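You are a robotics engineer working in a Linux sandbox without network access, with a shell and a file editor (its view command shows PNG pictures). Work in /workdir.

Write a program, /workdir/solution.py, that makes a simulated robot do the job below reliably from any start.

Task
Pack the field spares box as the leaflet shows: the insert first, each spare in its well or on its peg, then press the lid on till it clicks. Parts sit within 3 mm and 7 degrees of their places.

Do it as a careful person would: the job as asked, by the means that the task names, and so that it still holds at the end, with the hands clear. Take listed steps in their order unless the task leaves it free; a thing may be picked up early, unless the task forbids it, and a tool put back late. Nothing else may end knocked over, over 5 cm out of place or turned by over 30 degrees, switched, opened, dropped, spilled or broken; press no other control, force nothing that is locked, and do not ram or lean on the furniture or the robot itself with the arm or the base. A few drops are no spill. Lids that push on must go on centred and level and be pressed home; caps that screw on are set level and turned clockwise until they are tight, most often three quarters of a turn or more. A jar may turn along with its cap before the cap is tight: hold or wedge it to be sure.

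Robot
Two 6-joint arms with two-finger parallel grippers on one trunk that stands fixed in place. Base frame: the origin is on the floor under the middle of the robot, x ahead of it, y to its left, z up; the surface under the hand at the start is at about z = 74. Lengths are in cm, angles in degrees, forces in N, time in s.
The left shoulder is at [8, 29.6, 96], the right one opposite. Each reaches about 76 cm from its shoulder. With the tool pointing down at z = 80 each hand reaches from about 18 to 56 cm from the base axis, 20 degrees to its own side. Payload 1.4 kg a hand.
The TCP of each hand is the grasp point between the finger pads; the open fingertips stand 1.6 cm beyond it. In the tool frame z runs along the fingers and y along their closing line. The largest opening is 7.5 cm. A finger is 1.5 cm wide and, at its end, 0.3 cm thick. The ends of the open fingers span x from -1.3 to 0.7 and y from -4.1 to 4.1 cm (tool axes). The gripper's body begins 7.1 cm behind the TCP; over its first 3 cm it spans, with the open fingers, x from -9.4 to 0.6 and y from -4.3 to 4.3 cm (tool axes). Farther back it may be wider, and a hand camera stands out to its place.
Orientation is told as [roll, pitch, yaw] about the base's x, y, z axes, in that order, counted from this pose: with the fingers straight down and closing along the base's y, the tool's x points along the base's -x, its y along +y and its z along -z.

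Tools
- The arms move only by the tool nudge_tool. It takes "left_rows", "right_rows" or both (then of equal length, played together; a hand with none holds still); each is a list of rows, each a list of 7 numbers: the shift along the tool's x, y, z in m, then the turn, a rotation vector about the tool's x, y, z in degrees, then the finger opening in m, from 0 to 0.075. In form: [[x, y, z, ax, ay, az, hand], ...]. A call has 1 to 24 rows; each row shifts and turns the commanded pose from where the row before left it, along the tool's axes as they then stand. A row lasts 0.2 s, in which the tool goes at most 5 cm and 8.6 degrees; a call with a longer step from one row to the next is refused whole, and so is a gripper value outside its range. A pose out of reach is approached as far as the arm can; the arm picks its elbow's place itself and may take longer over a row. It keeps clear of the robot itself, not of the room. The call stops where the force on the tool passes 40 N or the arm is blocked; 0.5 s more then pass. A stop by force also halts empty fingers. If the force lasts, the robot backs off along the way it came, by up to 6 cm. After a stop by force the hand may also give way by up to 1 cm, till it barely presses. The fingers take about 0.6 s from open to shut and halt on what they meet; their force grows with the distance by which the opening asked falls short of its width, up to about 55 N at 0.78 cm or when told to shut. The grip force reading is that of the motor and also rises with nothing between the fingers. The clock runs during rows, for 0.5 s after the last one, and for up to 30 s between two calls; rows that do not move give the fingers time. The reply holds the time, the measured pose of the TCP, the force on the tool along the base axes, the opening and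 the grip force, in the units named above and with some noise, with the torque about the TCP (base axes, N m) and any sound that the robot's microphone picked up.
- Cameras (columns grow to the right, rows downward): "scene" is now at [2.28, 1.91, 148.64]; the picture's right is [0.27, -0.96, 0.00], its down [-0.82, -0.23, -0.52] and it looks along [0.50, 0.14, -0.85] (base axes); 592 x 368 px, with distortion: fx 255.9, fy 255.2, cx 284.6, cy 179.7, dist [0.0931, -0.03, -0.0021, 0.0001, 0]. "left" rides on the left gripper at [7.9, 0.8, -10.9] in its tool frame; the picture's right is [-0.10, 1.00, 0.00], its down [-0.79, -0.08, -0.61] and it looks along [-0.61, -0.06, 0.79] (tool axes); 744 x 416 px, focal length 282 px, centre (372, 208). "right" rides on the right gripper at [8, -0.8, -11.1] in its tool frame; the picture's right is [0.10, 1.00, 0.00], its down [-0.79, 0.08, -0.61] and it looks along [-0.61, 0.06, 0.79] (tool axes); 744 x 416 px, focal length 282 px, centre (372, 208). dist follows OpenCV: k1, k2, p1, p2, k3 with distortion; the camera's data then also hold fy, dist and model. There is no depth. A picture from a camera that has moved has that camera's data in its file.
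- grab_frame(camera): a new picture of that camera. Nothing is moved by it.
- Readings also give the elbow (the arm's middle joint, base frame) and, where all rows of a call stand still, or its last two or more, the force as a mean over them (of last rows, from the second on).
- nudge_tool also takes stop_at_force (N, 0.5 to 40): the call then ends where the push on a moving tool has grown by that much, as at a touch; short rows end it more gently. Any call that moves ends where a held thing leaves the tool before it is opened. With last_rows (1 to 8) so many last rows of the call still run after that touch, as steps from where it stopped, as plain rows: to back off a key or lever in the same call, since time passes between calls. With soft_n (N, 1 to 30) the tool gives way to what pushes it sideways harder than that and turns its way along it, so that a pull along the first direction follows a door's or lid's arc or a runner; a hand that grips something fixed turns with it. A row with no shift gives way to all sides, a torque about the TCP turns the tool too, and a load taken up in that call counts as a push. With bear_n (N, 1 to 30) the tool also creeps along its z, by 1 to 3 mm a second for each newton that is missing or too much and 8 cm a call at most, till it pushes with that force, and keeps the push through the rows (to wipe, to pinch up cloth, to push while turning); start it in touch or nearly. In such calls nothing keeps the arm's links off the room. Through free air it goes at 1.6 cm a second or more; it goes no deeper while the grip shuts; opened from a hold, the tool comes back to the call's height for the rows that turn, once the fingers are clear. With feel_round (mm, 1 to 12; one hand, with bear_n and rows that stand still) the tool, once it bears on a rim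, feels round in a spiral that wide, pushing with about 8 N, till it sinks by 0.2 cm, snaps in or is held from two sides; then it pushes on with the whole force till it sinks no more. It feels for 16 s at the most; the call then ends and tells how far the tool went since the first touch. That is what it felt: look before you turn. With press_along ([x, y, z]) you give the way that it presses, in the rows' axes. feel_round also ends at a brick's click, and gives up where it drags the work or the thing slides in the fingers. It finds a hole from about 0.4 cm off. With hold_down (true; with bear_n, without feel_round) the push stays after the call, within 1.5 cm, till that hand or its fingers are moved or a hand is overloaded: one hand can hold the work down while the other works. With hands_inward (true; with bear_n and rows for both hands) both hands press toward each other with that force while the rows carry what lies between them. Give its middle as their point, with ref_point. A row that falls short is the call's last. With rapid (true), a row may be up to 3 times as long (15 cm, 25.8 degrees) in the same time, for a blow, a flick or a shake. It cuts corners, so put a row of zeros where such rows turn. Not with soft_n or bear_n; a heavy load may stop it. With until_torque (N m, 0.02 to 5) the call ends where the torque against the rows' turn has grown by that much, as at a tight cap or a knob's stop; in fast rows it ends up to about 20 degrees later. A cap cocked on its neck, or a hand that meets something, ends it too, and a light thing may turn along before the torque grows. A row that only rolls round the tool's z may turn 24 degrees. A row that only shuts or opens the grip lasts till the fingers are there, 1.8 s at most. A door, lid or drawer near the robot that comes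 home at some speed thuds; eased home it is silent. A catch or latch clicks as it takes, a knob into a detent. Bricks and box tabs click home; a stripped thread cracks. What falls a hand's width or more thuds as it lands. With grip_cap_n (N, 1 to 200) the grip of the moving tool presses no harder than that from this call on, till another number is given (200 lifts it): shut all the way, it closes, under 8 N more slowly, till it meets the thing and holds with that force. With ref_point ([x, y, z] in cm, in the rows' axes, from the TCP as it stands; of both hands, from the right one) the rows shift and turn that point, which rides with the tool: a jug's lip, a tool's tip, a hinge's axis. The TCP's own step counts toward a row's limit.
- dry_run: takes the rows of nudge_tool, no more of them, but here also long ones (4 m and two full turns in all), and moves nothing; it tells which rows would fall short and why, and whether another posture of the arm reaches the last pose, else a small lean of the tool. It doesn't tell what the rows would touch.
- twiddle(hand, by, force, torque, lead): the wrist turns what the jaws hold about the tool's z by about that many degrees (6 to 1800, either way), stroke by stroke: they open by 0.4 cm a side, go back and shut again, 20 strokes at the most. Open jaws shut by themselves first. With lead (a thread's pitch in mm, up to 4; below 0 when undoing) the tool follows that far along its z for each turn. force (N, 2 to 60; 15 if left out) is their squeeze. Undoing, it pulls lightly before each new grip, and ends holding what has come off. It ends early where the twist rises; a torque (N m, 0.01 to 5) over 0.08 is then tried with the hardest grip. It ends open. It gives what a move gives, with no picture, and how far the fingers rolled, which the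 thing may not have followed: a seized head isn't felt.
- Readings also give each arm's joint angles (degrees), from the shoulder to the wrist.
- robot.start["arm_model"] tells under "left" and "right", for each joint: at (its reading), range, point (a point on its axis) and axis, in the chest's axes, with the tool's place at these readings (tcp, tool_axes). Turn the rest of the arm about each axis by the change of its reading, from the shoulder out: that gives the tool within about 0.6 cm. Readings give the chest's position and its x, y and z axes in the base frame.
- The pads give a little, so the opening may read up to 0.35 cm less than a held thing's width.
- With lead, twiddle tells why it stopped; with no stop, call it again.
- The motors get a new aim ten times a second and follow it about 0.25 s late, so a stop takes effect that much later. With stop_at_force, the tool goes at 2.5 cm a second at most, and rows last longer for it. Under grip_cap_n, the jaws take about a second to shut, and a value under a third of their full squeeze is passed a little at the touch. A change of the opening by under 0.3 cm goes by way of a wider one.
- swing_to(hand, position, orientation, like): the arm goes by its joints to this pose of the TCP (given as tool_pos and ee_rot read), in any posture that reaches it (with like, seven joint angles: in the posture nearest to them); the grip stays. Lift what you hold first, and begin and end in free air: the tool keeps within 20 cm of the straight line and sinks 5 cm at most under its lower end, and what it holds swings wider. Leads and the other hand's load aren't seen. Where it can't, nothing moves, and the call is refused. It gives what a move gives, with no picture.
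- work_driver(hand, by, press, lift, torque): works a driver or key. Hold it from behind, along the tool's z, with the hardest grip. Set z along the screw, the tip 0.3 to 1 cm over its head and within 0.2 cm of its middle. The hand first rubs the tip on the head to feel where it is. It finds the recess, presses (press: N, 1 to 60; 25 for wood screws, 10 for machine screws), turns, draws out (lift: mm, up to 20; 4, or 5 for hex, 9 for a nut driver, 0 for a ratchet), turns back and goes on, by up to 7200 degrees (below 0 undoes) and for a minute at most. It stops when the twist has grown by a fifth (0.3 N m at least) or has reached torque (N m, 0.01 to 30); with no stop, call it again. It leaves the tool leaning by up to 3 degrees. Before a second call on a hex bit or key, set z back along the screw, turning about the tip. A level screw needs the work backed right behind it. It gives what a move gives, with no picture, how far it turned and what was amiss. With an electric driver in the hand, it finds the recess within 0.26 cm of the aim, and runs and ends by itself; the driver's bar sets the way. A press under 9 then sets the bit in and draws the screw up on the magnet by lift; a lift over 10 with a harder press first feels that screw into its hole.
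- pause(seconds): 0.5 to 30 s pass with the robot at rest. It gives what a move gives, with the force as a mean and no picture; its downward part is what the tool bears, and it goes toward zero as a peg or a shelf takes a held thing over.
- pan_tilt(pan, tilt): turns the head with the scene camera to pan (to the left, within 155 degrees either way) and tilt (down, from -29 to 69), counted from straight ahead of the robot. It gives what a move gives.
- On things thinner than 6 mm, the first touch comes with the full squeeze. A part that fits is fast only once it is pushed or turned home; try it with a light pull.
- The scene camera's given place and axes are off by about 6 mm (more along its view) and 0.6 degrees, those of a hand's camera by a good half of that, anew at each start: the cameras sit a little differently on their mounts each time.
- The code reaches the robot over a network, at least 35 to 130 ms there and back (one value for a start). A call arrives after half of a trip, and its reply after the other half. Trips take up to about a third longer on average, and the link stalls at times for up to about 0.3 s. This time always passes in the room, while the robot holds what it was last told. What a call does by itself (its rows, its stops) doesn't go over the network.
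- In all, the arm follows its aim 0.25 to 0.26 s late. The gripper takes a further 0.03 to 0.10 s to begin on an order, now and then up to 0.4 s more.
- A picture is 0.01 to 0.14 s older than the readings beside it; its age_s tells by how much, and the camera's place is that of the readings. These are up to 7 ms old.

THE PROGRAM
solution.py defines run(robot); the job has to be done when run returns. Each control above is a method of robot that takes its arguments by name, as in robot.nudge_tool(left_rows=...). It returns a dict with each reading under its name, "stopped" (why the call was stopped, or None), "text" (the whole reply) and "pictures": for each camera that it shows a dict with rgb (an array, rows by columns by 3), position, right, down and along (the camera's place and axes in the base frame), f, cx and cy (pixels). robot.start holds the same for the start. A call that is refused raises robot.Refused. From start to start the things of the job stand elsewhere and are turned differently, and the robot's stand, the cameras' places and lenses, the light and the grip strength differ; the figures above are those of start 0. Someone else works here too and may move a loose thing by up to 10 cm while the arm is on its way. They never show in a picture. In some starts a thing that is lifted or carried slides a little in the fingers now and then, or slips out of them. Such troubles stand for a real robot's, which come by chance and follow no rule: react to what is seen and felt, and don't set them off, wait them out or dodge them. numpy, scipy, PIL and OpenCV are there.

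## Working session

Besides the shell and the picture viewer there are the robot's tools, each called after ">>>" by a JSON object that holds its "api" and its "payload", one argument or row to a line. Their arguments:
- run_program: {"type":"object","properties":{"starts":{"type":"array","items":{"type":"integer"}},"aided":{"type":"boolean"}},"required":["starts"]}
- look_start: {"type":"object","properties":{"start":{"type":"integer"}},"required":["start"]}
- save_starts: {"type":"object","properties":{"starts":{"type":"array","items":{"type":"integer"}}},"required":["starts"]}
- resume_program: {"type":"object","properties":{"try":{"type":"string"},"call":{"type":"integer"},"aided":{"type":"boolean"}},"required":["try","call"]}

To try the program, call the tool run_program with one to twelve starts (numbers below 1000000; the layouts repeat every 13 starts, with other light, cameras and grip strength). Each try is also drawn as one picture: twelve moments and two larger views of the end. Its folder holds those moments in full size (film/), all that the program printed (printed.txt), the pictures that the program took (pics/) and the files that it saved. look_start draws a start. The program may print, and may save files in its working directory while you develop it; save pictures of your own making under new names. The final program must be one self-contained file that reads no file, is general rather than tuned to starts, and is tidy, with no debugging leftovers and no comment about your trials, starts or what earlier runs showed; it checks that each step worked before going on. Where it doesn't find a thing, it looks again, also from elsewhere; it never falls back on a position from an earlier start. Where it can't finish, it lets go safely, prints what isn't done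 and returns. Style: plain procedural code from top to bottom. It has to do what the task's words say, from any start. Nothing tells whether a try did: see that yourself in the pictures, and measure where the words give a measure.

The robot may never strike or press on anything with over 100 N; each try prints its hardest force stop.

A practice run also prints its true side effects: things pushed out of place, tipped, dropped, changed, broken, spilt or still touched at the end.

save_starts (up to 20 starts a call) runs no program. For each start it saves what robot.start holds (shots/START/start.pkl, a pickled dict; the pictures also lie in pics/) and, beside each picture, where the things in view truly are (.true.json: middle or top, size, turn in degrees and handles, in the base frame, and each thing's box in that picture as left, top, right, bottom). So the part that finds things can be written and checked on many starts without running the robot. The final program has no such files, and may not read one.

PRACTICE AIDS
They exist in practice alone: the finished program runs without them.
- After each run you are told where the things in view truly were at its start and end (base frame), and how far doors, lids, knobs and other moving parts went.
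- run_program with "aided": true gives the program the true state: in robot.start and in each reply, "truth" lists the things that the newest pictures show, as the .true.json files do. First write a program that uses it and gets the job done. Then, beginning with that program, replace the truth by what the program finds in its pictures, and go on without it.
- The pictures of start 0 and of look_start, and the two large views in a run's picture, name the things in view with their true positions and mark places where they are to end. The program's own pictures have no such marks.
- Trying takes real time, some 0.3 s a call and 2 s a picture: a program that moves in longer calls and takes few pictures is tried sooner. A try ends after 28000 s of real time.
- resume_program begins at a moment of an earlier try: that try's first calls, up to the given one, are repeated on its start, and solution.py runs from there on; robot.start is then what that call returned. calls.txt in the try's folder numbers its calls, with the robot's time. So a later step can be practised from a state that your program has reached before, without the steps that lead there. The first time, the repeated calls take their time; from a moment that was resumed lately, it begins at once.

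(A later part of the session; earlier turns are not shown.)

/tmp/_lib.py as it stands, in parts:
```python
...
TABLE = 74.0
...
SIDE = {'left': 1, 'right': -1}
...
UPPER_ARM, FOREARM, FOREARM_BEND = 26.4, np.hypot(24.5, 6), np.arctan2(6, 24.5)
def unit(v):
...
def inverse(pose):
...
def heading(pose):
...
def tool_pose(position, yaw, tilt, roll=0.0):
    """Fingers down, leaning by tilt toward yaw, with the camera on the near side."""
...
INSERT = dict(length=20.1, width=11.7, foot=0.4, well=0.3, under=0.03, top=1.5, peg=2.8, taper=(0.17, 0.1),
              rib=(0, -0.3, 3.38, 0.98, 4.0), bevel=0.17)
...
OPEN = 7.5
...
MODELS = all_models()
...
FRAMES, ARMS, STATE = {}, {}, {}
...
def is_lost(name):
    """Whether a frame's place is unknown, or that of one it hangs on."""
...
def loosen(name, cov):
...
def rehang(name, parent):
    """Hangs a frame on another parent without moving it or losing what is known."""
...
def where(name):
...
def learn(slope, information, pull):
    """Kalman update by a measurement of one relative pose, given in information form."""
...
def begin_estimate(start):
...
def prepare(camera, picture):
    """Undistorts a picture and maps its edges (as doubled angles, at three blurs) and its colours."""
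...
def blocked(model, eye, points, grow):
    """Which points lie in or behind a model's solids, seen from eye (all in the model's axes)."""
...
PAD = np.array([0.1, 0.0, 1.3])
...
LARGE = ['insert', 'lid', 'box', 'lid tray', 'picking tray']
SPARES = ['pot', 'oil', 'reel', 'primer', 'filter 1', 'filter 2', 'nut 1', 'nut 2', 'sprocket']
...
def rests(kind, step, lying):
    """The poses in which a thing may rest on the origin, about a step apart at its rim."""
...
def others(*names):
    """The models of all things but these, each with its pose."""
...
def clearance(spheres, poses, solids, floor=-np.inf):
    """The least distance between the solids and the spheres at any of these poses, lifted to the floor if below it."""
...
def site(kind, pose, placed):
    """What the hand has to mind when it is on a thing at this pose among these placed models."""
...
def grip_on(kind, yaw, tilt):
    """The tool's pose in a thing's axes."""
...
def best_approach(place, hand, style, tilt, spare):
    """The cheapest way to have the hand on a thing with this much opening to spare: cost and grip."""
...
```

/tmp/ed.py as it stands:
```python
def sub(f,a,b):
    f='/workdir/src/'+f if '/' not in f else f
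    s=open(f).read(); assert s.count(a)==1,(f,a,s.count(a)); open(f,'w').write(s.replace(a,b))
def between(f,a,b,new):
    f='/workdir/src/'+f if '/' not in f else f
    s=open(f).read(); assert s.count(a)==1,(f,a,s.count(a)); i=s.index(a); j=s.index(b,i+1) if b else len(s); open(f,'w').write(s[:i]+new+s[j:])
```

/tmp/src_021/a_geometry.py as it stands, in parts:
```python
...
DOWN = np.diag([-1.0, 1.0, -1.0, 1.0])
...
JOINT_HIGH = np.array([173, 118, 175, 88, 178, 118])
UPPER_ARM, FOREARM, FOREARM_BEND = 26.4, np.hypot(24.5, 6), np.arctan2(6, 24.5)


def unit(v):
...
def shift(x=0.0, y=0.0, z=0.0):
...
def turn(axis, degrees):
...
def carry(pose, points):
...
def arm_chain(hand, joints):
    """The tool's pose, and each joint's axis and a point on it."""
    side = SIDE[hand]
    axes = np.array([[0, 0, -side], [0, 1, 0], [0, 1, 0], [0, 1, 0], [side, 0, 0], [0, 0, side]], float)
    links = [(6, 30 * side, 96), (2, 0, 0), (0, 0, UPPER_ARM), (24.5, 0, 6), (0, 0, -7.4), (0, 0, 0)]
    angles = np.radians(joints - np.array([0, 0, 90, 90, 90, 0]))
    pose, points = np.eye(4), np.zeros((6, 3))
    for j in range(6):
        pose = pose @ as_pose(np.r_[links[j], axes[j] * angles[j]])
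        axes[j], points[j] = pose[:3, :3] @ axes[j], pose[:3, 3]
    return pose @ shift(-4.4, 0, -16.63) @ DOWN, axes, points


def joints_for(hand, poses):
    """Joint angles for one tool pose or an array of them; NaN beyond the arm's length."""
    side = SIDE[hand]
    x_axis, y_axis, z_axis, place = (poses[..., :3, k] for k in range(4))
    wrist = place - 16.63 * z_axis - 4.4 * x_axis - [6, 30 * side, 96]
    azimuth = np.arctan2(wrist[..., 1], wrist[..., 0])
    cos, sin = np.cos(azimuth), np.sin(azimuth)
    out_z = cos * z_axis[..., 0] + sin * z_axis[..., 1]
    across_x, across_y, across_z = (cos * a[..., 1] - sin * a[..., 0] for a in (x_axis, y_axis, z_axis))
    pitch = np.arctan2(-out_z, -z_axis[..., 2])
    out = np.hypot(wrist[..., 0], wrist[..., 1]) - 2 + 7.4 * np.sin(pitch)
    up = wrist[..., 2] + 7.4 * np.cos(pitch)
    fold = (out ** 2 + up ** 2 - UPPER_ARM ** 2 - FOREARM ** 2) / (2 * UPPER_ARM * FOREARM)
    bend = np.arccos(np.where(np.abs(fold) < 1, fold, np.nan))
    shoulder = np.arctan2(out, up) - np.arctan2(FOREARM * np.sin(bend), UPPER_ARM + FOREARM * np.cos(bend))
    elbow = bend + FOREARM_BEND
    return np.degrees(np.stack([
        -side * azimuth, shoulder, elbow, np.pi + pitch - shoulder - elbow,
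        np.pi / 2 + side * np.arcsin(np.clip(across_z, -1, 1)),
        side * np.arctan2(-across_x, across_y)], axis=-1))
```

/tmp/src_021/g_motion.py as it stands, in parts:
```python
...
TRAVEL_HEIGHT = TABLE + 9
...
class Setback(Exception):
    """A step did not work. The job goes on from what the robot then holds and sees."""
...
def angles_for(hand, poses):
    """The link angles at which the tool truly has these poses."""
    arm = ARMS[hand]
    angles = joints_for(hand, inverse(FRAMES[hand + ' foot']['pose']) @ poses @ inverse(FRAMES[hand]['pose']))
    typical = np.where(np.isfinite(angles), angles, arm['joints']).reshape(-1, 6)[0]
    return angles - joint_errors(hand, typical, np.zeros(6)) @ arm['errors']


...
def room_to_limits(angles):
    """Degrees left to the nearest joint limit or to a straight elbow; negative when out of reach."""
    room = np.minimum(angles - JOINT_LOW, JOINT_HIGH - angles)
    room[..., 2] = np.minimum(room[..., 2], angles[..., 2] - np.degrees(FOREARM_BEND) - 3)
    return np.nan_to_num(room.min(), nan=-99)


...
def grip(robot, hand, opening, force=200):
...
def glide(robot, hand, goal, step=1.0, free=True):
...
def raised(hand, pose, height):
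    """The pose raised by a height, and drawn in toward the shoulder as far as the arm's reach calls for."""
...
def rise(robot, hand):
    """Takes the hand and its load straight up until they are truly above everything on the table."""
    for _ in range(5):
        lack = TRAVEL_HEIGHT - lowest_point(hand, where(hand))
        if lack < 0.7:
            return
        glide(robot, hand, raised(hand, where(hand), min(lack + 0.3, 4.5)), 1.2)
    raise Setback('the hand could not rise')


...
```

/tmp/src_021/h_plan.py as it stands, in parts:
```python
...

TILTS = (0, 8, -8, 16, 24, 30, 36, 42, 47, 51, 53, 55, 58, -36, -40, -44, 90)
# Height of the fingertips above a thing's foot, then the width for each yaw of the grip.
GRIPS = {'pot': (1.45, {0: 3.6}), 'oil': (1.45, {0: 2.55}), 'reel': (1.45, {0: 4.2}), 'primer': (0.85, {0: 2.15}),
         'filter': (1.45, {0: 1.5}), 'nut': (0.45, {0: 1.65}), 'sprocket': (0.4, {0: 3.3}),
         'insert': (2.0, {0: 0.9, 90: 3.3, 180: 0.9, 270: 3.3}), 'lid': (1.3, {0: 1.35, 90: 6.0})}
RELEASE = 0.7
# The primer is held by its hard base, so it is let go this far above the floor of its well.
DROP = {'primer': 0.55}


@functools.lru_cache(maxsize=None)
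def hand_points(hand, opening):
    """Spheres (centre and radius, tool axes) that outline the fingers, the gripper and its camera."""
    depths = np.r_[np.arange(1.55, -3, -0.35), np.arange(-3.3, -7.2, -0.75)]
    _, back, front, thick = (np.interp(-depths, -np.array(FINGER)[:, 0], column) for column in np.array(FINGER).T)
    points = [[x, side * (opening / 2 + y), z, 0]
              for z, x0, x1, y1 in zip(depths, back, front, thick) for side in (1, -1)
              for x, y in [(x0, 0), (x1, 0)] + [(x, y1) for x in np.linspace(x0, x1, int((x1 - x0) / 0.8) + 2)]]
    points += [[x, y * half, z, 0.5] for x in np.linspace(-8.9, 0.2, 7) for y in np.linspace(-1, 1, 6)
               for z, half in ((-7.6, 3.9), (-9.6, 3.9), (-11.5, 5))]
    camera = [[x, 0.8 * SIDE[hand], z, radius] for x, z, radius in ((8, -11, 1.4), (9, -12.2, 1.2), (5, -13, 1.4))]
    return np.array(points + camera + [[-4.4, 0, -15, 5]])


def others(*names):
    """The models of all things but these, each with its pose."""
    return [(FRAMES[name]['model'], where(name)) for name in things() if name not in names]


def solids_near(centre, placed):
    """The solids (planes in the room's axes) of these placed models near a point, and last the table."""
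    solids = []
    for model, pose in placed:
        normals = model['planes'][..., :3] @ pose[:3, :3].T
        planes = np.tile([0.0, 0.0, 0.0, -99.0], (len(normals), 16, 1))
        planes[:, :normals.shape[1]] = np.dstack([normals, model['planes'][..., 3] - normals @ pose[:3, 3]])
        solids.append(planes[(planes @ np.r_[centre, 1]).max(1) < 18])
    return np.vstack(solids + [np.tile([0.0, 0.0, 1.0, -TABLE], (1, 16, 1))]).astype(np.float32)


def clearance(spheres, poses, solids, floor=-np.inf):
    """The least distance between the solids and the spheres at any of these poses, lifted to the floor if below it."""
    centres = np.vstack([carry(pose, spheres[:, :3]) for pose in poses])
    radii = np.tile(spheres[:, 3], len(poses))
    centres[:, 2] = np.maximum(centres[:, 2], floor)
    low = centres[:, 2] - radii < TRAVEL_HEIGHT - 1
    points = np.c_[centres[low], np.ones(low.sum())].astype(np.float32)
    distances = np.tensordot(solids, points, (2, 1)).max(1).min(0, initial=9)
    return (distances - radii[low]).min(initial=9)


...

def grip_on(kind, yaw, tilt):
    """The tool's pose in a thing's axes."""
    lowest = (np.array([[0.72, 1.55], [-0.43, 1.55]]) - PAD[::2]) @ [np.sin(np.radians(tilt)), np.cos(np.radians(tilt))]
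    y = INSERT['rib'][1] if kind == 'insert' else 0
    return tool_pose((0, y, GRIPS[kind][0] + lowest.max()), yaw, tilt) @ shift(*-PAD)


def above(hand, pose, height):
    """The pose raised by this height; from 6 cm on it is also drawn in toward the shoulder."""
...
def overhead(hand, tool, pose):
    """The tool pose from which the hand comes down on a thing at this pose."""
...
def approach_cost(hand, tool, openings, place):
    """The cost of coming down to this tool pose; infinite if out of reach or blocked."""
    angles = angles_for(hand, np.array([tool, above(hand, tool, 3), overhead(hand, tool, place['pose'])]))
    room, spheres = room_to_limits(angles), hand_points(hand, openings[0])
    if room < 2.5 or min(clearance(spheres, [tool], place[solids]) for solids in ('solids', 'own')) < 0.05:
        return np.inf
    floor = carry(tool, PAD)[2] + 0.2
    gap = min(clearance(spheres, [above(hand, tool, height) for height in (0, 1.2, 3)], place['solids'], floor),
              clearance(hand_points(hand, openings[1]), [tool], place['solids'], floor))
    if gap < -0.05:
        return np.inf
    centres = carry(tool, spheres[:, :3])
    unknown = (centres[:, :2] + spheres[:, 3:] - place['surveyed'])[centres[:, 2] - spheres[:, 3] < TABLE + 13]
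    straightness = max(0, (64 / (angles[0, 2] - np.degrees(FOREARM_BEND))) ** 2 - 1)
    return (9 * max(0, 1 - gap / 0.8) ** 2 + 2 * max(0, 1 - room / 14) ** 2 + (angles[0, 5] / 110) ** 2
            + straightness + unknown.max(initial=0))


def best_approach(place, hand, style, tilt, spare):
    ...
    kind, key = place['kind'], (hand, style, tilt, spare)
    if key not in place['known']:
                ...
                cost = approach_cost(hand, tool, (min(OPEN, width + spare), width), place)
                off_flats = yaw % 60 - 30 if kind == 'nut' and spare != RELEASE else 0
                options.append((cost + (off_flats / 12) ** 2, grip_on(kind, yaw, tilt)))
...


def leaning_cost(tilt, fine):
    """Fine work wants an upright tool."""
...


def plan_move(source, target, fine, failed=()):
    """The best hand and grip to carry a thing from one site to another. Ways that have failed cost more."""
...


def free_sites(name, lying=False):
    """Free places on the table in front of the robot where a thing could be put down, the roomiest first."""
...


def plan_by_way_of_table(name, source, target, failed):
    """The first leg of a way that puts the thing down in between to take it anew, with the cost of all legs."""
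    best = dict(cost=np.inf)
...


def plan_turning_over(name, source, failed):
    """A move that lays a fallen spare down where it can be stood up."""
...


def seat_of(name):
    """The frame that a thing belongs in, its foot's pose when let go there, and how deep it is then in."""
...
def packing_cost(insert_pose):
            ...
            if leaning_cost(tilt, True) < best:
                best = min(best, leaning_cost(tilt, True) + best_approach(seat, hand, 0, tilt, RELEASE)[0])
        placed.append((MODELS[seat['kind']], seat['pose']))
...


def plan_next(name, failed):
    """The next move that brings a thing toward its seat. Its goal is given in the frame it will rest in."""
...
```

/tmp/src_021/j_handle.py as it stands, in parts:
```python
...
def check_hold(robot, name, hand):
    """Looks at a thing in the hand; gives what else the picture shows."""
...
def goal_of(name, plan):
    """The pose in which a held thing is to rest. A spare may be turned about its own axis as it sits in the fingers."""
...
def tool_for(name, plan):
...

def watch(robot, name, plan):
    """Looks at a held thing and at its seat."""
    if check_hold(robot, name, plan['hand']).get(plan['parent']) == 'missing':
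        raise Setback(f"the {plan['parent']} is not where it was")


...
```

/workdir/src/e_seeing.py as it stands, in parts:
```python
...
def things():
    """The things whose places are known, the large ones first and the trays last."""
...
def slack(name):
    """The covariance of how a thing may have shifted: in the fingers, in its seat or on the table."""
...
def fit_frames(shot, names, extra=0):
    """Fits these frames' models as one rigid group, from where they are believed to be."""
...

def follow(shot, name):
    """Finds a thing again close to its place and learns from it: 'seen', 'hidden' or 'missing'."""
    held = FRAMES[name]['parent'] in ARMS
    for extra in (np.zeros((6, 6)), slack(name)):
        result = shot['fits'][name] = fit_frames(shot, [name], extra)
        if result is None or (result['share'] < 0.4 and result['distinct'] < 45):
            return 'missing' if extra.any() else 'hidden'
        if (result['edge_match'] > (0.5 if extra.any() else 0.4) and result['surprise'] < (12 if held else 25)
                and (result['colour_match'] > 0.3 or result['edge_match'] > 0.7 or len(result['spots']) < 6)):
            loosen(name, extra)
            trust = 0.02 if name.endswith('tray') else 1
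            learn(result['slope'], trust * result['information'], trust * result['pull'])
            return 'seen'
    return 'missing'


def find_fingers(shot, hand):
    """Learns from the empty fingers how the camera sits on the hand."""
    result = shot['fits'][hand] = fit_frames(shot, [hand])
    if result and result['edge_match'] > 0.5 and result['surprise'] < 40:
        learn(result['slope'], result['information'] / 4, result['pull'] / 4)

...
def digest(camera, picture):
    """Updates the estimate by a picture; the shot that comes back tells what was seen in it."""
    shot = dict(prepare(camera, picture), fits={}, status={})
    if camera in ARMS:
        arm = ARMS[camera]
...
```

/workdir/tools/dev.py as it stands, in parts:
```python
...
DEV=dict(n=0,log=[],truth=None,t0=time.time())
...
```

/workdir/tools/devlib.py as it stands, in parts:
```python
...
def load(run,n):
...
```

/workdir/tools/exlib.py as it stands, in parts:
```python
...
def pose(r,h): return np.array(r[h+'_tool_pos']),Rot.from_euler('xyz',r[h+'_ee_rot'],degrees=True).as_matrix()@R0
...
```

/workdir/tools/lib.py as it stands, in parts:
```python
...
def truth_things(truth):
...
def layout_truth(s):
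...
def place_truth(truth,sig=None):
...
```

View /workdir/view/a.png

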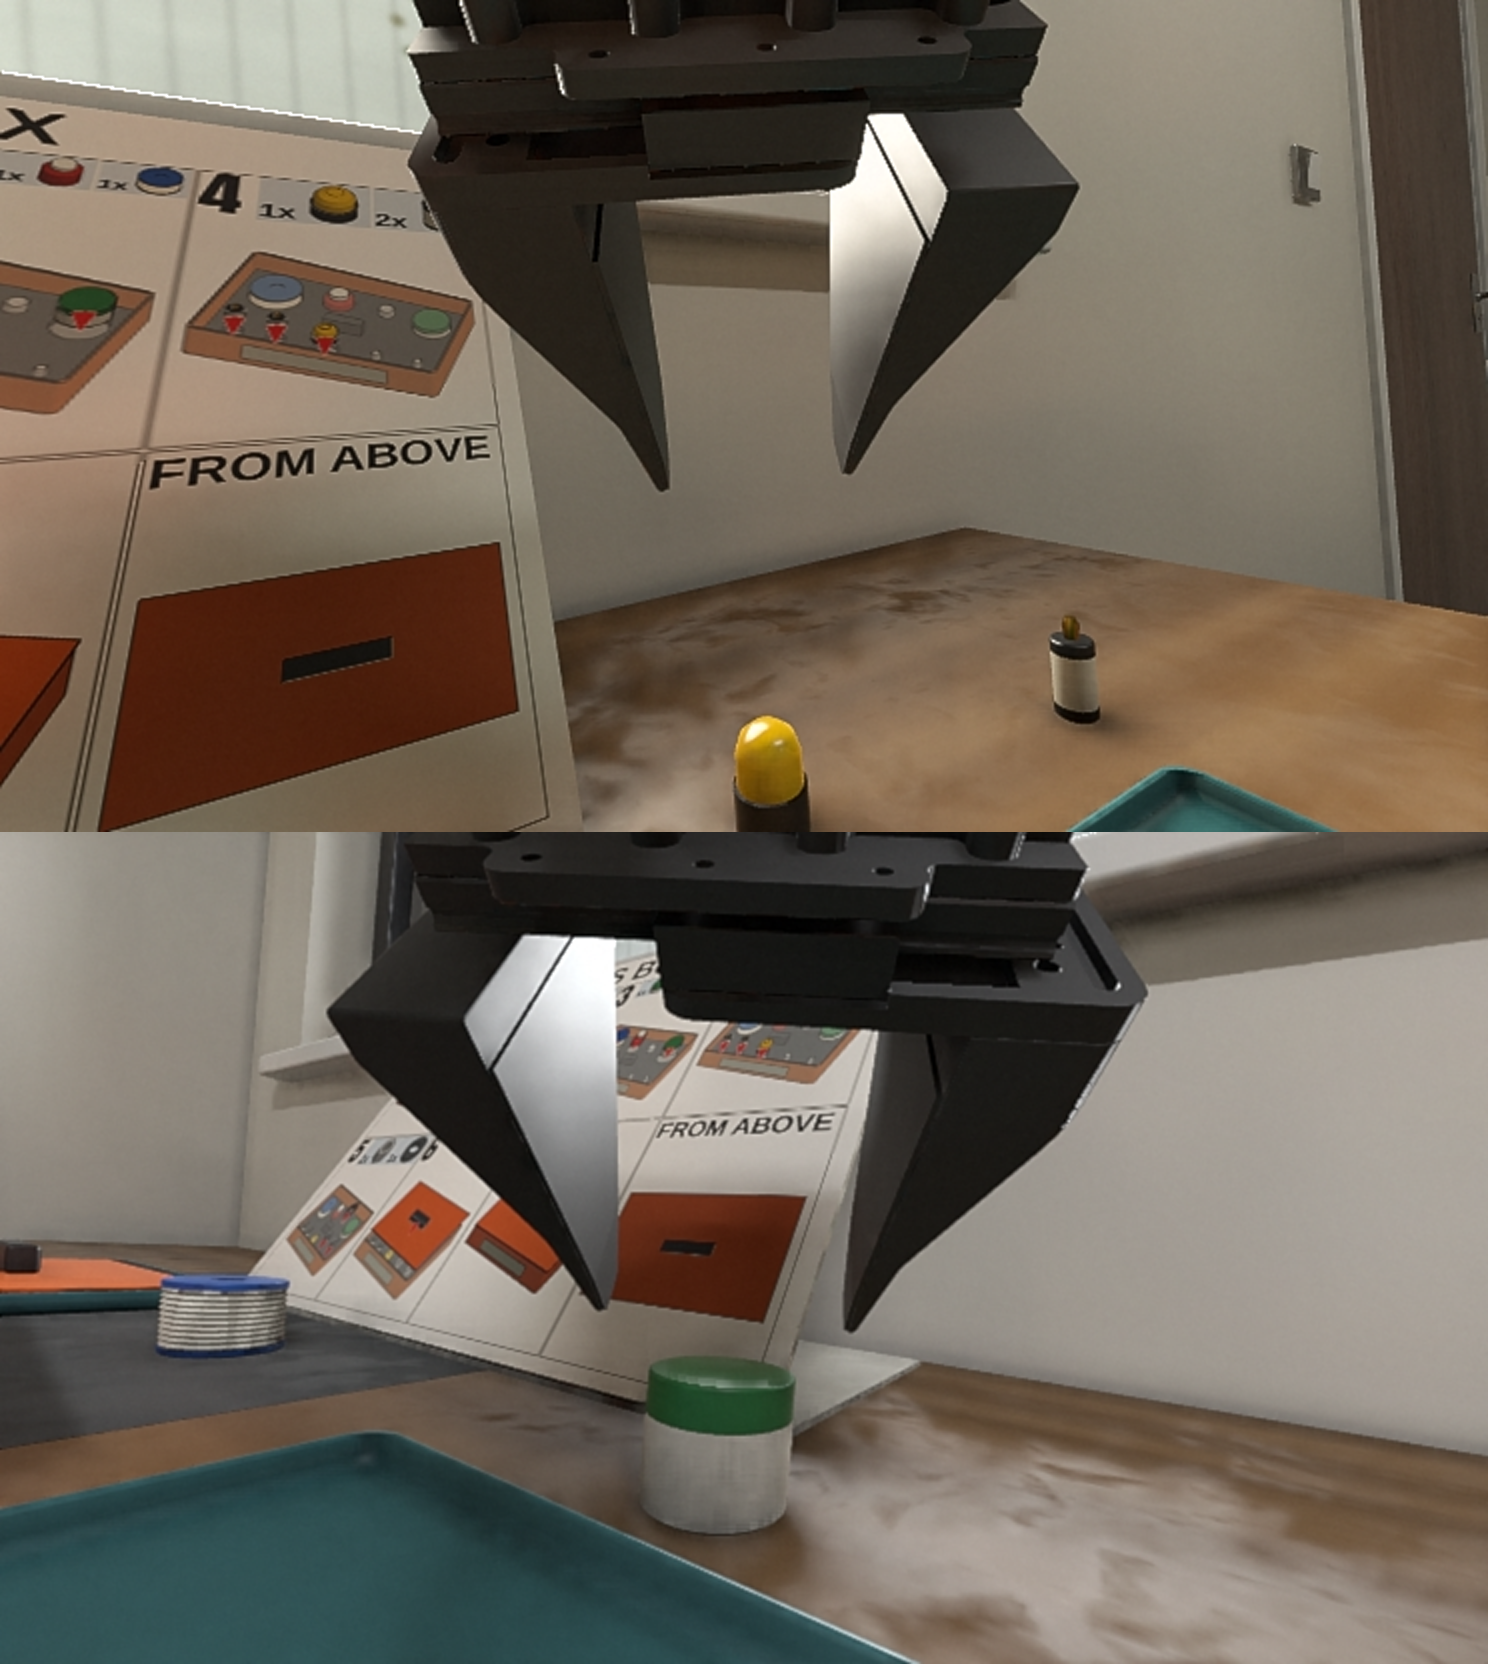

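```bash
cd /workdir; cat > /tmp/e4.py <<'EOF'
exec(open('/tmp/ed.py').read())
between('e_seeing.py','def follow(shot, name):','def find_fingers','''def follow(shot, name):
    """Finds a thing again close to its place and learns from it: 'seen', or 'missing' if it should have shown
    plainly, else 'hidden'."""
    plain, held = False, FRAMES[name]['parent'] in ARMS
    for extra in (np.zeros((6, 6)), slack(name)):
        result = fit_frames(shot, [name], extra)
        shot['fits'][name] = result  # DEV
        if result is None or (result['share'] < 0.4 and result['distinct'] < 45):
            break
        plain = plain or (not extra.any() and (result['share'] > 0.65 or result['distinct'] > 100))
        enough = 0.4 if not extra.any() else 0.5 if plain else 0.65
        if (result['edge_match'] > enough and result['surprise'] < (12 if held else 25)
                and (result['colour_match'] > 0.3 or result['edge_match'] > 0.7 or len(result['spots']) < 6)):
            loosen(name, extra)
            trust = 0.02 if name.endswith('tray') else 1
            learn(result['slope'], trust * result['information'], trust * result['pull'])
            return 'seen'
    return 'missing' if plain else 'hidden'


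''')
sub('e_seeing.py',"    result = shot['fits'][hand] = fit_frames(shot, [hand])\n","    result = fit_frames(shot, [hand])\n    shot['fits'][hand] = result  # DEV\n")
sub('e_seeing.py',"    shot = dict(prepare(camera, picture), fits={}, status={})\n","    shot = dict(prepare(camera, picture), status={})\n    shot['fits'] = {}  # DEV\n")
sub('g_motion.py',"""        if lack < 0.7:
            return
        glide(robot, hand, raised(hand, where(hand), min(lack + 0.3, 4.5)), 1.2)
    raise Setback('the hand could not rise')""","""        if lack < 0.7:
            return
        glide(robot, hand, raised(hand, where(hand), min(lack + 0.3 + 0.3 * attempt, 4.5)), 1.2)
    if lack > 2:
        raise Setback('the hand could not rise')""")
sub('g_motion.py',"    for _ in range(5):\n        lack = TRAVEL_HEIGHT - lowest","    for attempt in range(6):\n        lack = TRAVEL_HEIGHT - lowest")
sub('h_plan.py',"""    angles = angles_for(hand, np.array([tool, above(hand, tool, 3), overhead(hand, tool, place['pose'])]))
    room, spheres = room_to_limits(angles), hand_points(hand, openings[0])
    if room < 2.5 or min""","""    poses = np.array([tool, above(hand, tool, 3), overhead(hand, tool, place['pose'])])
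    angles, off_trunk = angles_for(hand, poses), carry(poses[-1], WRIST)[0] - TRUNK_FRONT
    room, spheres = room_to_limits(angles), hand_points(hand, openings[0])
    if room < 2.5 or off_trunk < 0 or min""")
sub('h_plan.py',"            + straightness + unknown.max(initial=0))","            + straightness + unknown.max(initial=0) + max(0, 4 - off_trunk))")
sub('h_plan.py',"RELEASE = 0.7\n","RELEASE = 0.7\nTRUNK_FRONT = 23\n")
sub('a_geometry.py',"np.arctan2(6, 24.5)\n","np.arctan2(6, 24.5)\nWRIST = np.array([-4.4, 0, -16.63])\n")
sub('a_geometry.py',"pose @ shift(-4.4, 0, -16.63) @ DOWN, axes","pose @ DOWN @ shift(*-WRIST), axes")
sub('a_geometry.py',"wrist = place - 16.63 * z_axis - 4.4 * x_axis - [","wrist = place + WRIST[0] * x_axis + WRIST[2] * z_axis - [")
sub('h_plan.py',"off_flats = yaw % 60 - 30 if","off_flats = (yaw + 30) % 60 - 30 if")
sub('h_plan.py',"'nut': (0.45, {0: 1.65})","'nut': (0.45, {0: 1.75})")
sub('j_handle.py','''    """Looks at a held thing and at its seat."""
    if check_hold(robot, name, plan['hand']).get(plan['parent']) == 'missing':
        raise Setback(f"the {plan['parent']} is not where it was")
''','''    """Looks at a held thing and at its seat; tells whether the seat is hidden."""
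    status = check_hold(robot, name, plan['hand']).get(plan['parent'])
    if status == 'missing':
        raise Setback(f"the {plan['parent']} is not where it was")
    return status == 'hidden'


def peer_past(robot, name, plan):
    """Holds a large thing aside for a look at the box that it hides."""
    hand, over = plan['hand'], where(plan['hand'])
    glide(robot, hand, max((over @ shift(y=y) for y in (7, -7)), key=lambda pose: room_to_limits(angles_for(hand, pose))))
    watch(robot, name, plan)
    glide(robot, hand, overhead(hand, tool_for(name, plan), goal_of(name, plan)))
''')
sub('j_handle.py','''        watch(robot, name, plan)
        goal = above(hand, tool_for''','''        if watch(robot, name, plan) and name in LARGE:
            peer_past(robot, name, plan)
        goal = above(hand, tool_for''')
EOF
python3 /tmp/e4.py; cat > tools/plan_test.py <<'EOF'
exec(open('/workdir/tools/lib.py').read())
def setup(s):
    d=pickle.load(open(f'shots/{s}/start.pkl','rb')); begin_estimate(d)
    TH=layout_truth(s); place_truth(TH)
    for n,(k,T,t) in truth_things(TH).items():
        if t['tilt']>45: FRAMES[n]['pose']=shift(*t['centre'][:2],74)@turn('z',t['yaw'])@rests(k,9,True)[0]
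for s in map(int,sys.argv[1:]):
    setup(s); t0=time.time(); txt=str(len(things())); moves=0
    for n in ['insert',*SPARES,'lid']:
        if is_lost(n): txt+=' '+n+':absent'; continue
        txt+=' '+n[:3]+':'
        for k in range(4):
            try: p=plan_next(n,[])
            except Setback: txt+='NONE'; par,seat,_=seat_of(n); FRAMES[n]['pose']=where(par)@seat; break
            txt+=f"{p['hand'][0]}{p['tilt']}/{p['cost']:.0f}"+('' if p['parent'] else f"({p['target'][0,3]:.0f},{p['target'][1,3]:.0f})>"); FRAMES[n]['pose']=p['target']; moves+=1
            if p['parent']: rehang(n,p['parent']); break
    print(s,f'{time.time()-t0:.0f}s',moves,txt,flush=True)
EOF
export OMP_NUM_THREADS=1 OPENBLAS_NUM_THREADS=1; python3 -c "
exec(open('/workdir/tools/lib.py').read())
q=np.array([10,20,100,30,80,20.]); T=arm_chain('left',q)[0]; print(joints_for('left',T))"; (timeout 560 python3 tools/plan_test.py 0 1 2 3 4 5 6 > /tmp/pa.txt 2>&1 &); sleep 1; timeout 560 python3 tools/plan_test.py 7 8 9 10 11 12 > /tmp/pb.txt 2>&1; sleep 15; cat /tmp/pa.txt /tmp/pb.txt
```

```text
[ 10.  20. 100.  30.  80.  20.]
0 136s 15 14 ins:l16/1 pot:r53/12(43,20)>l36/5 oil:l42/7 ree:l36/9 pri:r53/6(33,-0)>l8/0 fil:l0/3 fil:r24/8(28,-5)>l0/4 nut:l0/5 nut:r0/7(28,0)>l0/4 spr:l24/5 lid:l36/5
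1 108s 13 14 ins:l16/2 pot:r42/7(33,15)>l-8/2 oil:r16/7(33,-0)>l24/4 ree:l36/6 pri:r30/6(33,15)>l8/2 fil:l30/6 fil:l30/8 nut:l8/4 nut:NONE spr:l0/4 lid:l36/7
2 124s 15 14 ins:l16/1 pot:l36/5 oil:r0/5(33,0)>l16/2 ree:l36/7 pri:l8/0 fil:l0/3 fil:l16/7 nut:r30/9(33,0)>l0/4 nut:r51/9(33,5)>l0/3 spr:l42/18(38,-0)>l16/4 lid:l36/5
3 93s 15 14 ins:l8/1 pot:l58/7(28,5)>l-8/2 oil:l30/3 ree:l30/6 pri:r47/5(28,5)>l8/0 fil:r24/7(33,-10)>l16/4 fil:r30/8(28,-5)>l0/4 nut:r36/7 nut:r24/7 spr:l16/3 lid:l36/5
7 115s 15 14 ins:l16/2 pot:r0/5(28,-0)>l-8/2 oil:r36/6(33,10)>l0/3 ree:l36/6 pri:r53/9(38,-0)>l8/3 fil:l55/16(38,-0)>l30/5 fil:l24/7 nut:l8/5 nut:l0/3 spr:l16/4 lid:l36/7
8 98s 15 14 ins:l16/2 pot:l51/14 oil:r8/5(28,-15)>l24/2 ree:r47/11(33,-15)>l30/6 pri:l16/1 fil:l36/8(28,-10)>l8/3 fil:r0/8(28,-10)>l8/5 nut:l24/7 nut:l24/6 spr:l30/6 lid:l30/4
9 110s 15 14 ins:l8/1 pot:l42/8 oil:r55/9(33,15)>l16/2 ree:l36/6 pri:r-40/5(28,-5)>l8/1 fil:l24/6 fil:r53/10(33,-10)>l16/5 nut:l8/4 nut:r53/15(33,5)>l0/2 spr:l0/5 lid:l36/5
10 54s 12 14 ins:l0/1 pot:r36/5 oil:r24/3 ree:r30/6 pri:r16/1 fil:r8/3 fil:l36/11 nut:l24/5 nut:l24/5 spr:r47/9(33,-5)>l8/3 lid:l30/5
11 102s 16 14 ins:l0/1 pot:r24/5(28,10)>l-8/1 oil:l30/8 ree:r8/8(28,5)>l0/5 pri:r53/7(38,-5)>l24/2 fil:r58/17(33,-15)>l24/4 fil:l24/6 nut:r0/7(28,-5)>l8/4 nut:l30/5 spr:r24/7 lid:l30/5
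```

```bash
cd /workdir; export OMP_NUM_THREADS=1 OPENBLAS_NUM_THREADS=1; cat /tmp/pa.txt /tmp/pb.txt | grep '^[456] \|^12'; cat > /tmp/t7.py <<'EOF'
exec(open('/workdir/tools/plan_test.py').read().split('for s in map')[0])
setup(1)
for n in things(): print(n,where(n)[:3,3],round(heading(where(n))))
name=max(('nut 1','nut 2'),key=lambda n:where(n)[0,3])
pl=site('nut',where(name),others(name,'insert',*SPARES[:6]))
for hand in SIDE:
  for tilt in (42,47,49,51,53,55,58):
    o=[]
    for yaw in range(0,360,5):
        tool=pl['pose']@grip_on('nut',yaw,tilt)
        poses = np.array([tool, above(hand, tool, 3), overhead(hand, tool, pl['pose'])])
        room=room_to_limits(angles_for(hand,poses))
        if room>0:
            sp=hand_points(hand,2.75); o.append(f"{(yaw+heading(pl['pose'])+180)%360-180:.0f}:r{room:.0f} c{clearance(sp,[tool],pl['solids']):.2f} o{clearance(sp,[tool],pl['own']):.1f}")
    print(hand,tilt,o)
EOF
python3 /tmp/t7.py
```

```text
box [54.1 15.2 74. ] 177
lid [64.9 44.5 74.4] -90
insert [51.  44.5 74.4] -90
reel [45.6 26.3 74. ] 80
pot [ 62.9 -10.3  74.4] 8
oil [ 53.3 -23.3  74. ] -173
filter 1 [38.9 26.3 74. ] 1
filter 2 [ 41.9 -15.3  74. ] -98
primer [54.1 -9.2 74.4] -64
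sprocket [40.6  1.8 74. ] 12
nut 1 [33.6 -5.4 74. ] 55
nut 2 [70.6  2.7 74. ] -105
lid tray [58.  44.5 74. ] -90
picking tray [54.5 -7.5 74. ] -90
left 42 []
left 47 []
left 49 []
left 51 ['-30:r7 c0.17 o0.4', '-25:r9 c-0.92 o0.4', '-20:r9 c-1.32 o0.5', '-15:r6 c-0.01 o0.5']
left 53 ['-40:r7 c0.20 o0.4', '-35:r14 c0.36 o0.4', '-30:r17 c0.10 o0.4', '-25:r19 c-0.86 o0.4', '-20:r19 c-1.31 o0.5', '-15:r17 c-0.02 o0.5', '-10:r13 c0.07 o0.5', '-5:r5 c0.02 o0.4']
left 55 ['-45:r9 c0.15 o0.4', '-40:r17 c0.18 o0.4', '-35:r21 c0.26 o0.4', '-30:r24 c0.10 o0.4', '-25:r25 c-0.81 o0.4', '-20:r25 c-1.30 o0.5', '-15:r24 c-0.18 o0.5', '-10:r21 c0.02 o0.5', '-5:r16 c0.02 o0.4', '0:r7 c-0.92 o0.4']
left 58 ['-50:r12 c-0.49 o0.3', '-45:r21 c-0.49 o0.4', '-40:r26 c-0.49 o0.3', '-35:r29 c-0.49 o0.4', '-30:r31 c-0.49 o0.4', '-25:r32 c-0.77 o0.4', '-20:r32 c-1.30 o0.5', '-15:r31 c-0.49 o0.5', '-10:r29 c-0.49 o0.5', '-5:r25 c-0.49 o0.4', '0:r19 c-1.25 o0.4', '5:r10 c-0.89 o0.4']
right 42 []
right 47 []
right 49 []
right 51 []
right 53 []
right 55 []
right 58 ['20:r2 c-0.89 o0.3', '25:r6 c-0.89 o0.4', '30:r6 c-0.89 o0.4']
```

```bash
cd /workdir; export OMP_NUM_THREADS=1 OPENBLAS_NUM_THREADS=1; cat /tmp/pa.txt /tmp/pb.txt | grep '^[456] \|^12'; cat > /tmp/t7.py <<'EOF'
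exec(open('/workdir/tools/plan_test.py').read().split('for s in map')[0])
setup(1)
name='nut 2'
pl=site('nut',where(name),others(name,'insert',*SPARES[:7]))
hand='left'
for tilt in (51,53,55):
    print(tilt,best_approach(pl,hand,0,tilt,1.0)[0],best_approach(pl,hand,0,tilt,2.2)[0],pl['surveyed'])
    for yaw in range(0,360,5):
        tool=pl['pose']@grip_on('nut',yaw,tilt); y=(yaw+heading(pl['pose'])+180)%360-180
        if -50<y<-20:
            sp=hand_points(hand,2.75); floor=carry(tool,PAD)[2]+.2
            print('  ',round(y),np.array([clearance(sp,[above(hand,tool,h)],pl['solids'],floor) for h in(0,1.2,3)]),carry(tool,np.array([8,.8,-11])))
EOF
python3 /tmp/t7.py
```

```text
51 50.157487074259585 50.157487074259585 [76.35 57.85]
   -45 [0.42 1.03 1.9 ] [60.89 13.54 76.69]
   -40 [0.31 1.24 1.65] [59.98 12.65 76.69]
   -35 [0.46 0.85 1.39] [59.16 11.69 76.69]
   -30 [0.17 0.28 0.32] [58.42 10.66 76.69]
   -25 [-0.92 -0.8  -0.8 ] [57.77  9.57 76.69]
53 16.46800559805543 16.46800559805543 [76.35 57.85]
   -45 [0.28 0.92 1.81] [60.86 13.57 76.19]
   -40 [0.2  1.25 1.56] [59.95 12.68 76.19]
   -35 [0.36 0.82 1.41] [59.12 11.72 76.19]
   -30 [0.1  0.25 0.34] [58.38 10.68 76.19]
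   -25 [-0.86 -0.79 -0.79] [57.73  9.59 76.19]
55 10.60405358138077 10.60405358138077 [76.35 57.85]
   -45 [0.15 0.82 1.72] [60.84 13.59 75.68]
   -40 [0.18 1.02 1.53] [59.92 12.7  75.68]
   -35 [0.26 0.78 1.32] [59.09 11.73 75.68]
   -30 [0.1  0.32 0.35] [58.35 10.7  75.68]
   -25 [-0.81 -0.78 -0.78] [57.7   9.6  75.68]
```

```bash
cd /workdir; cat > /tmp/e5.py <<'EOF'
exec(open('/tmp/ed.py').read())
between('h_plan.py',"# Height of the fingertips above","RELEASE = 0.7",'''# Styles of grip: yaw, width, height of the fingertips above the thing's foot, and cost.
# The higher grips keep the hand's camera off the table at the end of the arm's reach.
GRIPS = {'pot': [(0, 3.6, 1.45, 0), (0, 3.6, 2.1, 3)], 'oil': [(0, 2.55, 1.45, 0), (0, 2.55, 1.9, 3)],
         'reel': [(0, 4.2, 1.45, 0), (0, 4.2, 2.0, 3)], 'primer': [(0, 2.15, 0.85, 0), (0, 2.0, 1.45, 8)],
         'filter': [(0, 1.5, 1.45, 0), (0, 1.5, 2.0, 3)], 'nut': [(0, 1.75, 0.45, 0), (0, 1.75, 0.9, 5)],
         'sprocket': [(0, 3.3, 0.4, 0), (0, 3.3, 0.7, 5)], 'lid': [(0, 1.35, 1.3, 1), (90, 6.0, 1.3, 0)],
         'insert': [(0, 0.95, 2.0, 1), (180, 0.95, 2.0, 1), (90, 3.35, 2.0, 0), (270, 3.35, 2.0, 0)]}
''')
between('h_plan.py',"def grip_on(kind","def leaning_cost",'''@functools.lru_cache(maxsize=None)
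def grips_on(kind, style, tilt):
    """The tool's poses in a thing's axes for a style of grip, all round the thing, and their yaws."""
    lowest = (np.array([[0.72, 1.55], [-0.43, 1.55]]) - PAD[::2]) @ [np.sin(np.radians(tilt)), np.cos(np.radians(tilt))]
    pads = 0, INSERT['rib'][1] * (kind == 'insert'), style[2] + lowest.max()
    yaws = style[0] + np.arange(0, 360, MODELS[kind]['symmetry'] if kind in LARGE else 5 if 45 < tilt < 90 else 15)
    return np.array([tool_pose(pads, yaw, tilt) @ shift(*-PAD) for yaw in yaws]), yaws


def above(hand, poses, height):
    """One pose or many, raised by this height; from 6 cm on they are also drawn in toward the shoulder."""
    poses = poses.copy()
    poses[..., :2, 3] -= unit(poses[..., :2, 3] - [6, 30 * SIDE[hand]]) * max(0, height - 6) * 0.6
    poses[..., 2, 3] += height
    return poses


def overhead(hand, tool, pose):
    """The tool pose from which the hand comes down on a thing at this pose."""
    return above(hand, tool, TRAVEL_HEIGHT + 0.3 - pose[2, 3])


def posture_costs(hand, tools, place):
    """How awkward it is for the arm to come down to each of these tool poses; infinite if it cannot."""
    poses = np.array([tools, above(hand, tools, 3), overhead(hand, tools, place['pose'])])
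    angles, off_trunk = angles_for(hand, poses), poses[-1, :, 0] @ np.r_[WRIST, 1] - TRUNK_FRONT
    room = room_to_limits(angles).min(0)
    straightness = (64 / (angles[0, :, 2] - np.degrees(FOREARM_BEND))) ** 2 - 1
    costs = 2 * (1 - room / 14).clip(0) ** 2 + (angles[0, :, 5] / 110) ** 2 + straightness.clip(0) + (4 - off_trunk).clip(0)
    level = (tools[:, 2, 2] < -0.45) & (np.abs(tools[:, 2, 1]) < (0.5 if place['kind'] in LARGE else 0.14))
    return np.where((room > 2.5) & (off_trunk > 0) & level, costs, np.inf)


def crowding_cost(hand, tool, openings, place):
    """How closely the hand passes other things on its way down to this tool pose; infinite if blocked."""
    spheres = hand_points(hand, openings[0])
    if any(clearance(spheres, [tool], place[solids]) < 0.05 for solids in ('solids', 'own')):
        return np.inf
    floor = carry(tool, PAD)[2] + 0.2
    gap = min(clearance(spheres, [above(hand, tool, height) for height in (0, 1.2, 3)], place['solids'], floor),
              clearance(hand_points(hand, openings[1]), [tool], place['solids'], floor))
    centres = carry(tool, spheres[:, :3])
    unknown = (centres[:, :2] + spheres[:, 3:] - place['surveyed'])[centres[:, 2] - spheres[:, 3] < TABLE + 13]
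    return np.inf if gap < -0.05 else 9 * max(0, 1 - gap / 0.8) ** 2 + unknown.max(initial=0)


def best_approach(place, hand, style, tilt, spare):
    """The cheapest way to have the hand on a thing with this much opening to spare: cost and grip."""
    kind, key, width = place['kind'], (hand, style, tilt, spare), style[1]
    if key not in place['known']:
        (grips, yaws), best = grips_on(kind, style, tilt), (np.inf, None)
        costs = posture_costs(hand, place['pose'] @ grips, place)
        if kind == 'nut' and spare != RELEASE:
            costs += (((yaws + 30) % 60 - 30) / 15) ** 2
        for k in np.argsort(costs):
            if costs[k] + 0.2 < best[0]:
                cost = costs[k] + crowding_cost(hand, place['pose'] @ grips[k], (min(OPEN, width + spare), width), place)
                best = min(best, (cost, grips[k]), key=lambda option: option[0])
        place['known'][key] = best
    return place['known'][key]


''')
between('h_plan.py',"def plan_move(","def free_sites",'''def plan_move(source, target, fine, failed=(), limit=np.inf):
    """The best hand and grip to carry a thing from one site to another, at a cost below the limit.
    Ways that have failed cost more."""
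    best = dict(cost=np.inf)
    for style, tilt, hand, spare in itertools.product(GRIPS[source['kind']], TILTS, SIDE, (2.2, 1.0)):
        cost = style[3] + leaning_cost(tilt, fine) + 3 * failed.count((hand, tilt)) + (spare < 2)
        ends = [(source, hand, style, tilt, spare), (target, hand, style, tilt, RELEASE)]
        for end in ends[::-1] if fine else ends:
            cost += best_approach(*end)[0] if cost < limit else 0
        if cost < limit:
            (_, pick), (_, place), limit = best_approach(*ends[0]), best_approach(*ends[1]), cost
            best = dict(cost=cost, hand=hand, tilt=tilt, style=style, width=style[1], opening=min(OPEN, style[1] + spare),
                        pick=pick, source=source['pose'], target=target['pose'] @ place @ inverse(pick))
    return best


''')
between('h_plan.py',"def plan_by_way_of_table","def plan_turning_over",'''def plan_by_way_of_table(name, source, target, failed, limit):
    """The first leg of a way that puts the thing down in between to take it anew, with the cost of all legs."""
    best = dict(cost=np.inf)
    for count, stop in enumerate(free_sites(name)):
        first = plan_move(source, stop, False, failed, limit - 3)
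        cost = first['cost'] + 3 + plan_move(stop, target, True, limit=np.nan_to_num(limit - 3 - first['cost']))['cost']
        if cost < limit:
            best, limit = dict(first, cost=cost), cost
        if count > limit:
            break
    return best


''')
sub('h_plan.py',"""        cost = first['cost'] + 3 + plan_move(stop, target, True, limit=np.nan_to_num(limit - 3 - first['cost']))['cost']
        if cost < limit:
            best, limit = dict(first, cost=cost), cost
""","""        if first['cost'] < np.inf:
            cost = first['cost'] + 3 + plan_move(stop, target, True, (), limit - 3 - first['cost'])['cost']
            if cost < limit:
                best, limit = dict(first, cost=cost), cost
""")
sub('h_plan.py',"plan_by_way_of_table(name, source, target, failed)\n            ways","plan_by_way_of_table(name, source, target, failed, direct['cost'])\n            ways")
sub('h_plan.py',"best_approach(seat, hand, 0, tilt, RELEASE)","best_approach(seat, hand, GRIPS[seat['kind']][0], tilt, RELEASE)")
sub('h_plan.py',"53, 55, 58, -36","53, 55, 57, 59, 61, -36")
sub('g_motion.py',"return np.nan_to_num(room.min(), nan=-99)","return np.nan_to_num(room.min(-1), nan=-99)")
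sub('g_motion.py',"""    typical = np.where(np.isfinite(angles), angles, arm['joints']).reshape(-1, 6)[0]
""","""    typical = next((row for row in angles.reshape(-1, 6) if np.isfinite(row).all()), arm['joints'])
""")
EOF
python3 /tmp/e5.py; sed -i "s/plan\['style'\],f\"cost/plan['style'][0],f\"cost/" tools/dev.py; sed -i "s/{p\['tilt'\]}\/{p/{p['tilt']}{'H'*(p['style'][3]>2)}\/{p/" tools/plan_test.py
export OMP_NUM_THREADS=1 OPENBLAS_NUM_THREADS=1; pkill -f plan_test; (timeout 560 python3 tools/plan_test.py 0 1 2 3 4 5 6 > /tmp/pa.txt 2>&1 &); sleep 1; timeout 560 python3 tools/plan_test.py 7 8 9 10 11 12 > /tmp/pb.txt 2>&1; sleep 25; cat /tmp/pa.txt /tmp/pb.txt
```

```text
0 8s 15 14 ins:l16/1 pot:r53/12(43,20)>l36/5 oil:l42/7 ree:l36/9 pri:r53/6(33,-0)>l8/0 fil:l0/3 fil:r24/8(28,-5)>l0/5 nut:l0/5 nut:r0/7(28,0)>l0/4 spr:l24/5 lid:l36/5
1 6s 13 14 ins:l16/3 pot:r42/7(33,15)>l-8/2 oil:r16/7(33,-0)>l24/4 ree:l36/6 pri:r30/6(33,15)>l8/2 fil:l30/6 fil:l30/8 nut:l8/4 nut:NONE spr:l0/4 lid:l36/7
2 7s 15 14 ins:l16/1 pot:l36/5 oil:r0/5(33,0)>l16/2 ree:l36/7 pri:l8/0 fil:l0/3 fil:l16/7 nut:r30/9(33,0)>l0/4 nut:r51/9(33,5)>l0/3 spr:l42/18(38,-0)>l16/4 lid:l36/5
3 7s 15 14 ins:l8/1 pot:l57/7(28,5)>l-8/2 oil:l30/3 ree:l30/6 pri:r47/5(28,5)>l8/0 fil:r24/7(33,-10)>l16/4 fil:r30/8(28,-5)>l0/4 nut:r36/7 nut:r24/7 spr:l16/3 lid:l36/5
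4 8s 16 14 ins:l16/2 pot:l36/6(28,0)>l-8/2 oil:l8/1 ree:l36/7 pri:l55H/20(38,10)>l8/1 fil:l16/4 fil:r59/9(33,0)>l0/4 nut:l8/4 nut:l0/3 spr:r24/7(38,0)>l16/4 lid:l51/6(28,-0)>l0/1
5 7s 16 14 ins:l8/1 pot:l-8/2 oil:l30/4 ree:r8/9(28,-15)>l30/6 pri:r24/4(38,-0)>l8/0 fil:l24/4 fil:r8/7(28,-10)>l8/4 nut:r51/9(38,0)>l8/4 nut:r16/7 spr:l47/9(38,-5)>l16/3 lid:l36/5
6 8s 12 14 ins:l24/3 pot:l-8/6 oil:l30/5 ree:l47/9 pri:l30/9 fil:l36/10 fil:l30/8 nut:l36/7 nut:l8/3 spr:l16/6 lid:l51/10(28,-5)>l16/5
7 7s 15 14 ins:l8/2 pot:r0/5(28,-0)>l-8/2 oil:r36/6(33,10)>l0/3 ree:l36/6 pri:r53/9(38,-0)>l8/3 fil:l57/14(38,0)>l30/5 fil:l24/7 nut:l8/5 nut:l0/3 spr:l16/4 lid:l36/7
8 6s 15 14 ins:l16/2 pot:l51/14 oil:r8/6(28,-15)>l24/3 ree:r47/11(33,-15)>l30/6 pri:l16/1 fil:l36/8(28,-10)>l8/3 fil:r0/8(28,-10)>l8/5 nut:l24/7 nut:l24/6 spr:l30/6 lid:l30/4
9 7s 15 14 ins:l8/1 pot:l42/8 oil:r55/9(33,15)>l16/2 ree:l36/6 pri:r-40/5(28,-5)>l8/1 fil:l24/6 fil:r53/10(33,-10)>l16/5 nut:l8/4 nut:r53/15(33,5)>l0/2 spr:l0/5 lid:l36/5
10 6s 12 14 ins:l0/2 pot:r36/5 oil:r24/3 ree:r30/6 pri:r16/1 fil:r8/3 fil:l36/11 nut:l24/5 nut:l24/5 spr:l36/9(33,-10)>l16/4 lid:l30/5
11 7s 16 14 ins:l0/2 pot:r24/5(28,10)>l-8/1 oil:l30/8 ree:r8/8(28,5)>l0/5 pri:r53/7(38,-5)>l24/2 fil:r59H/18(33,-15)>l24/4 fil:l24/6 nut:r0/7(28,-5)>l8/4 nut:l30/5 spr:r24/7 lid:l30/5
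12 5s 12 14 ins:l16/1 pot:l36/5 oil:l24/3 ree:l42/10 pri:l16/1 fil:l0/5 fil:l8/5 nut:l16/7 nut:l0/3 spr:r53/17(38,-0)>l16/5 lid:l42/6
```

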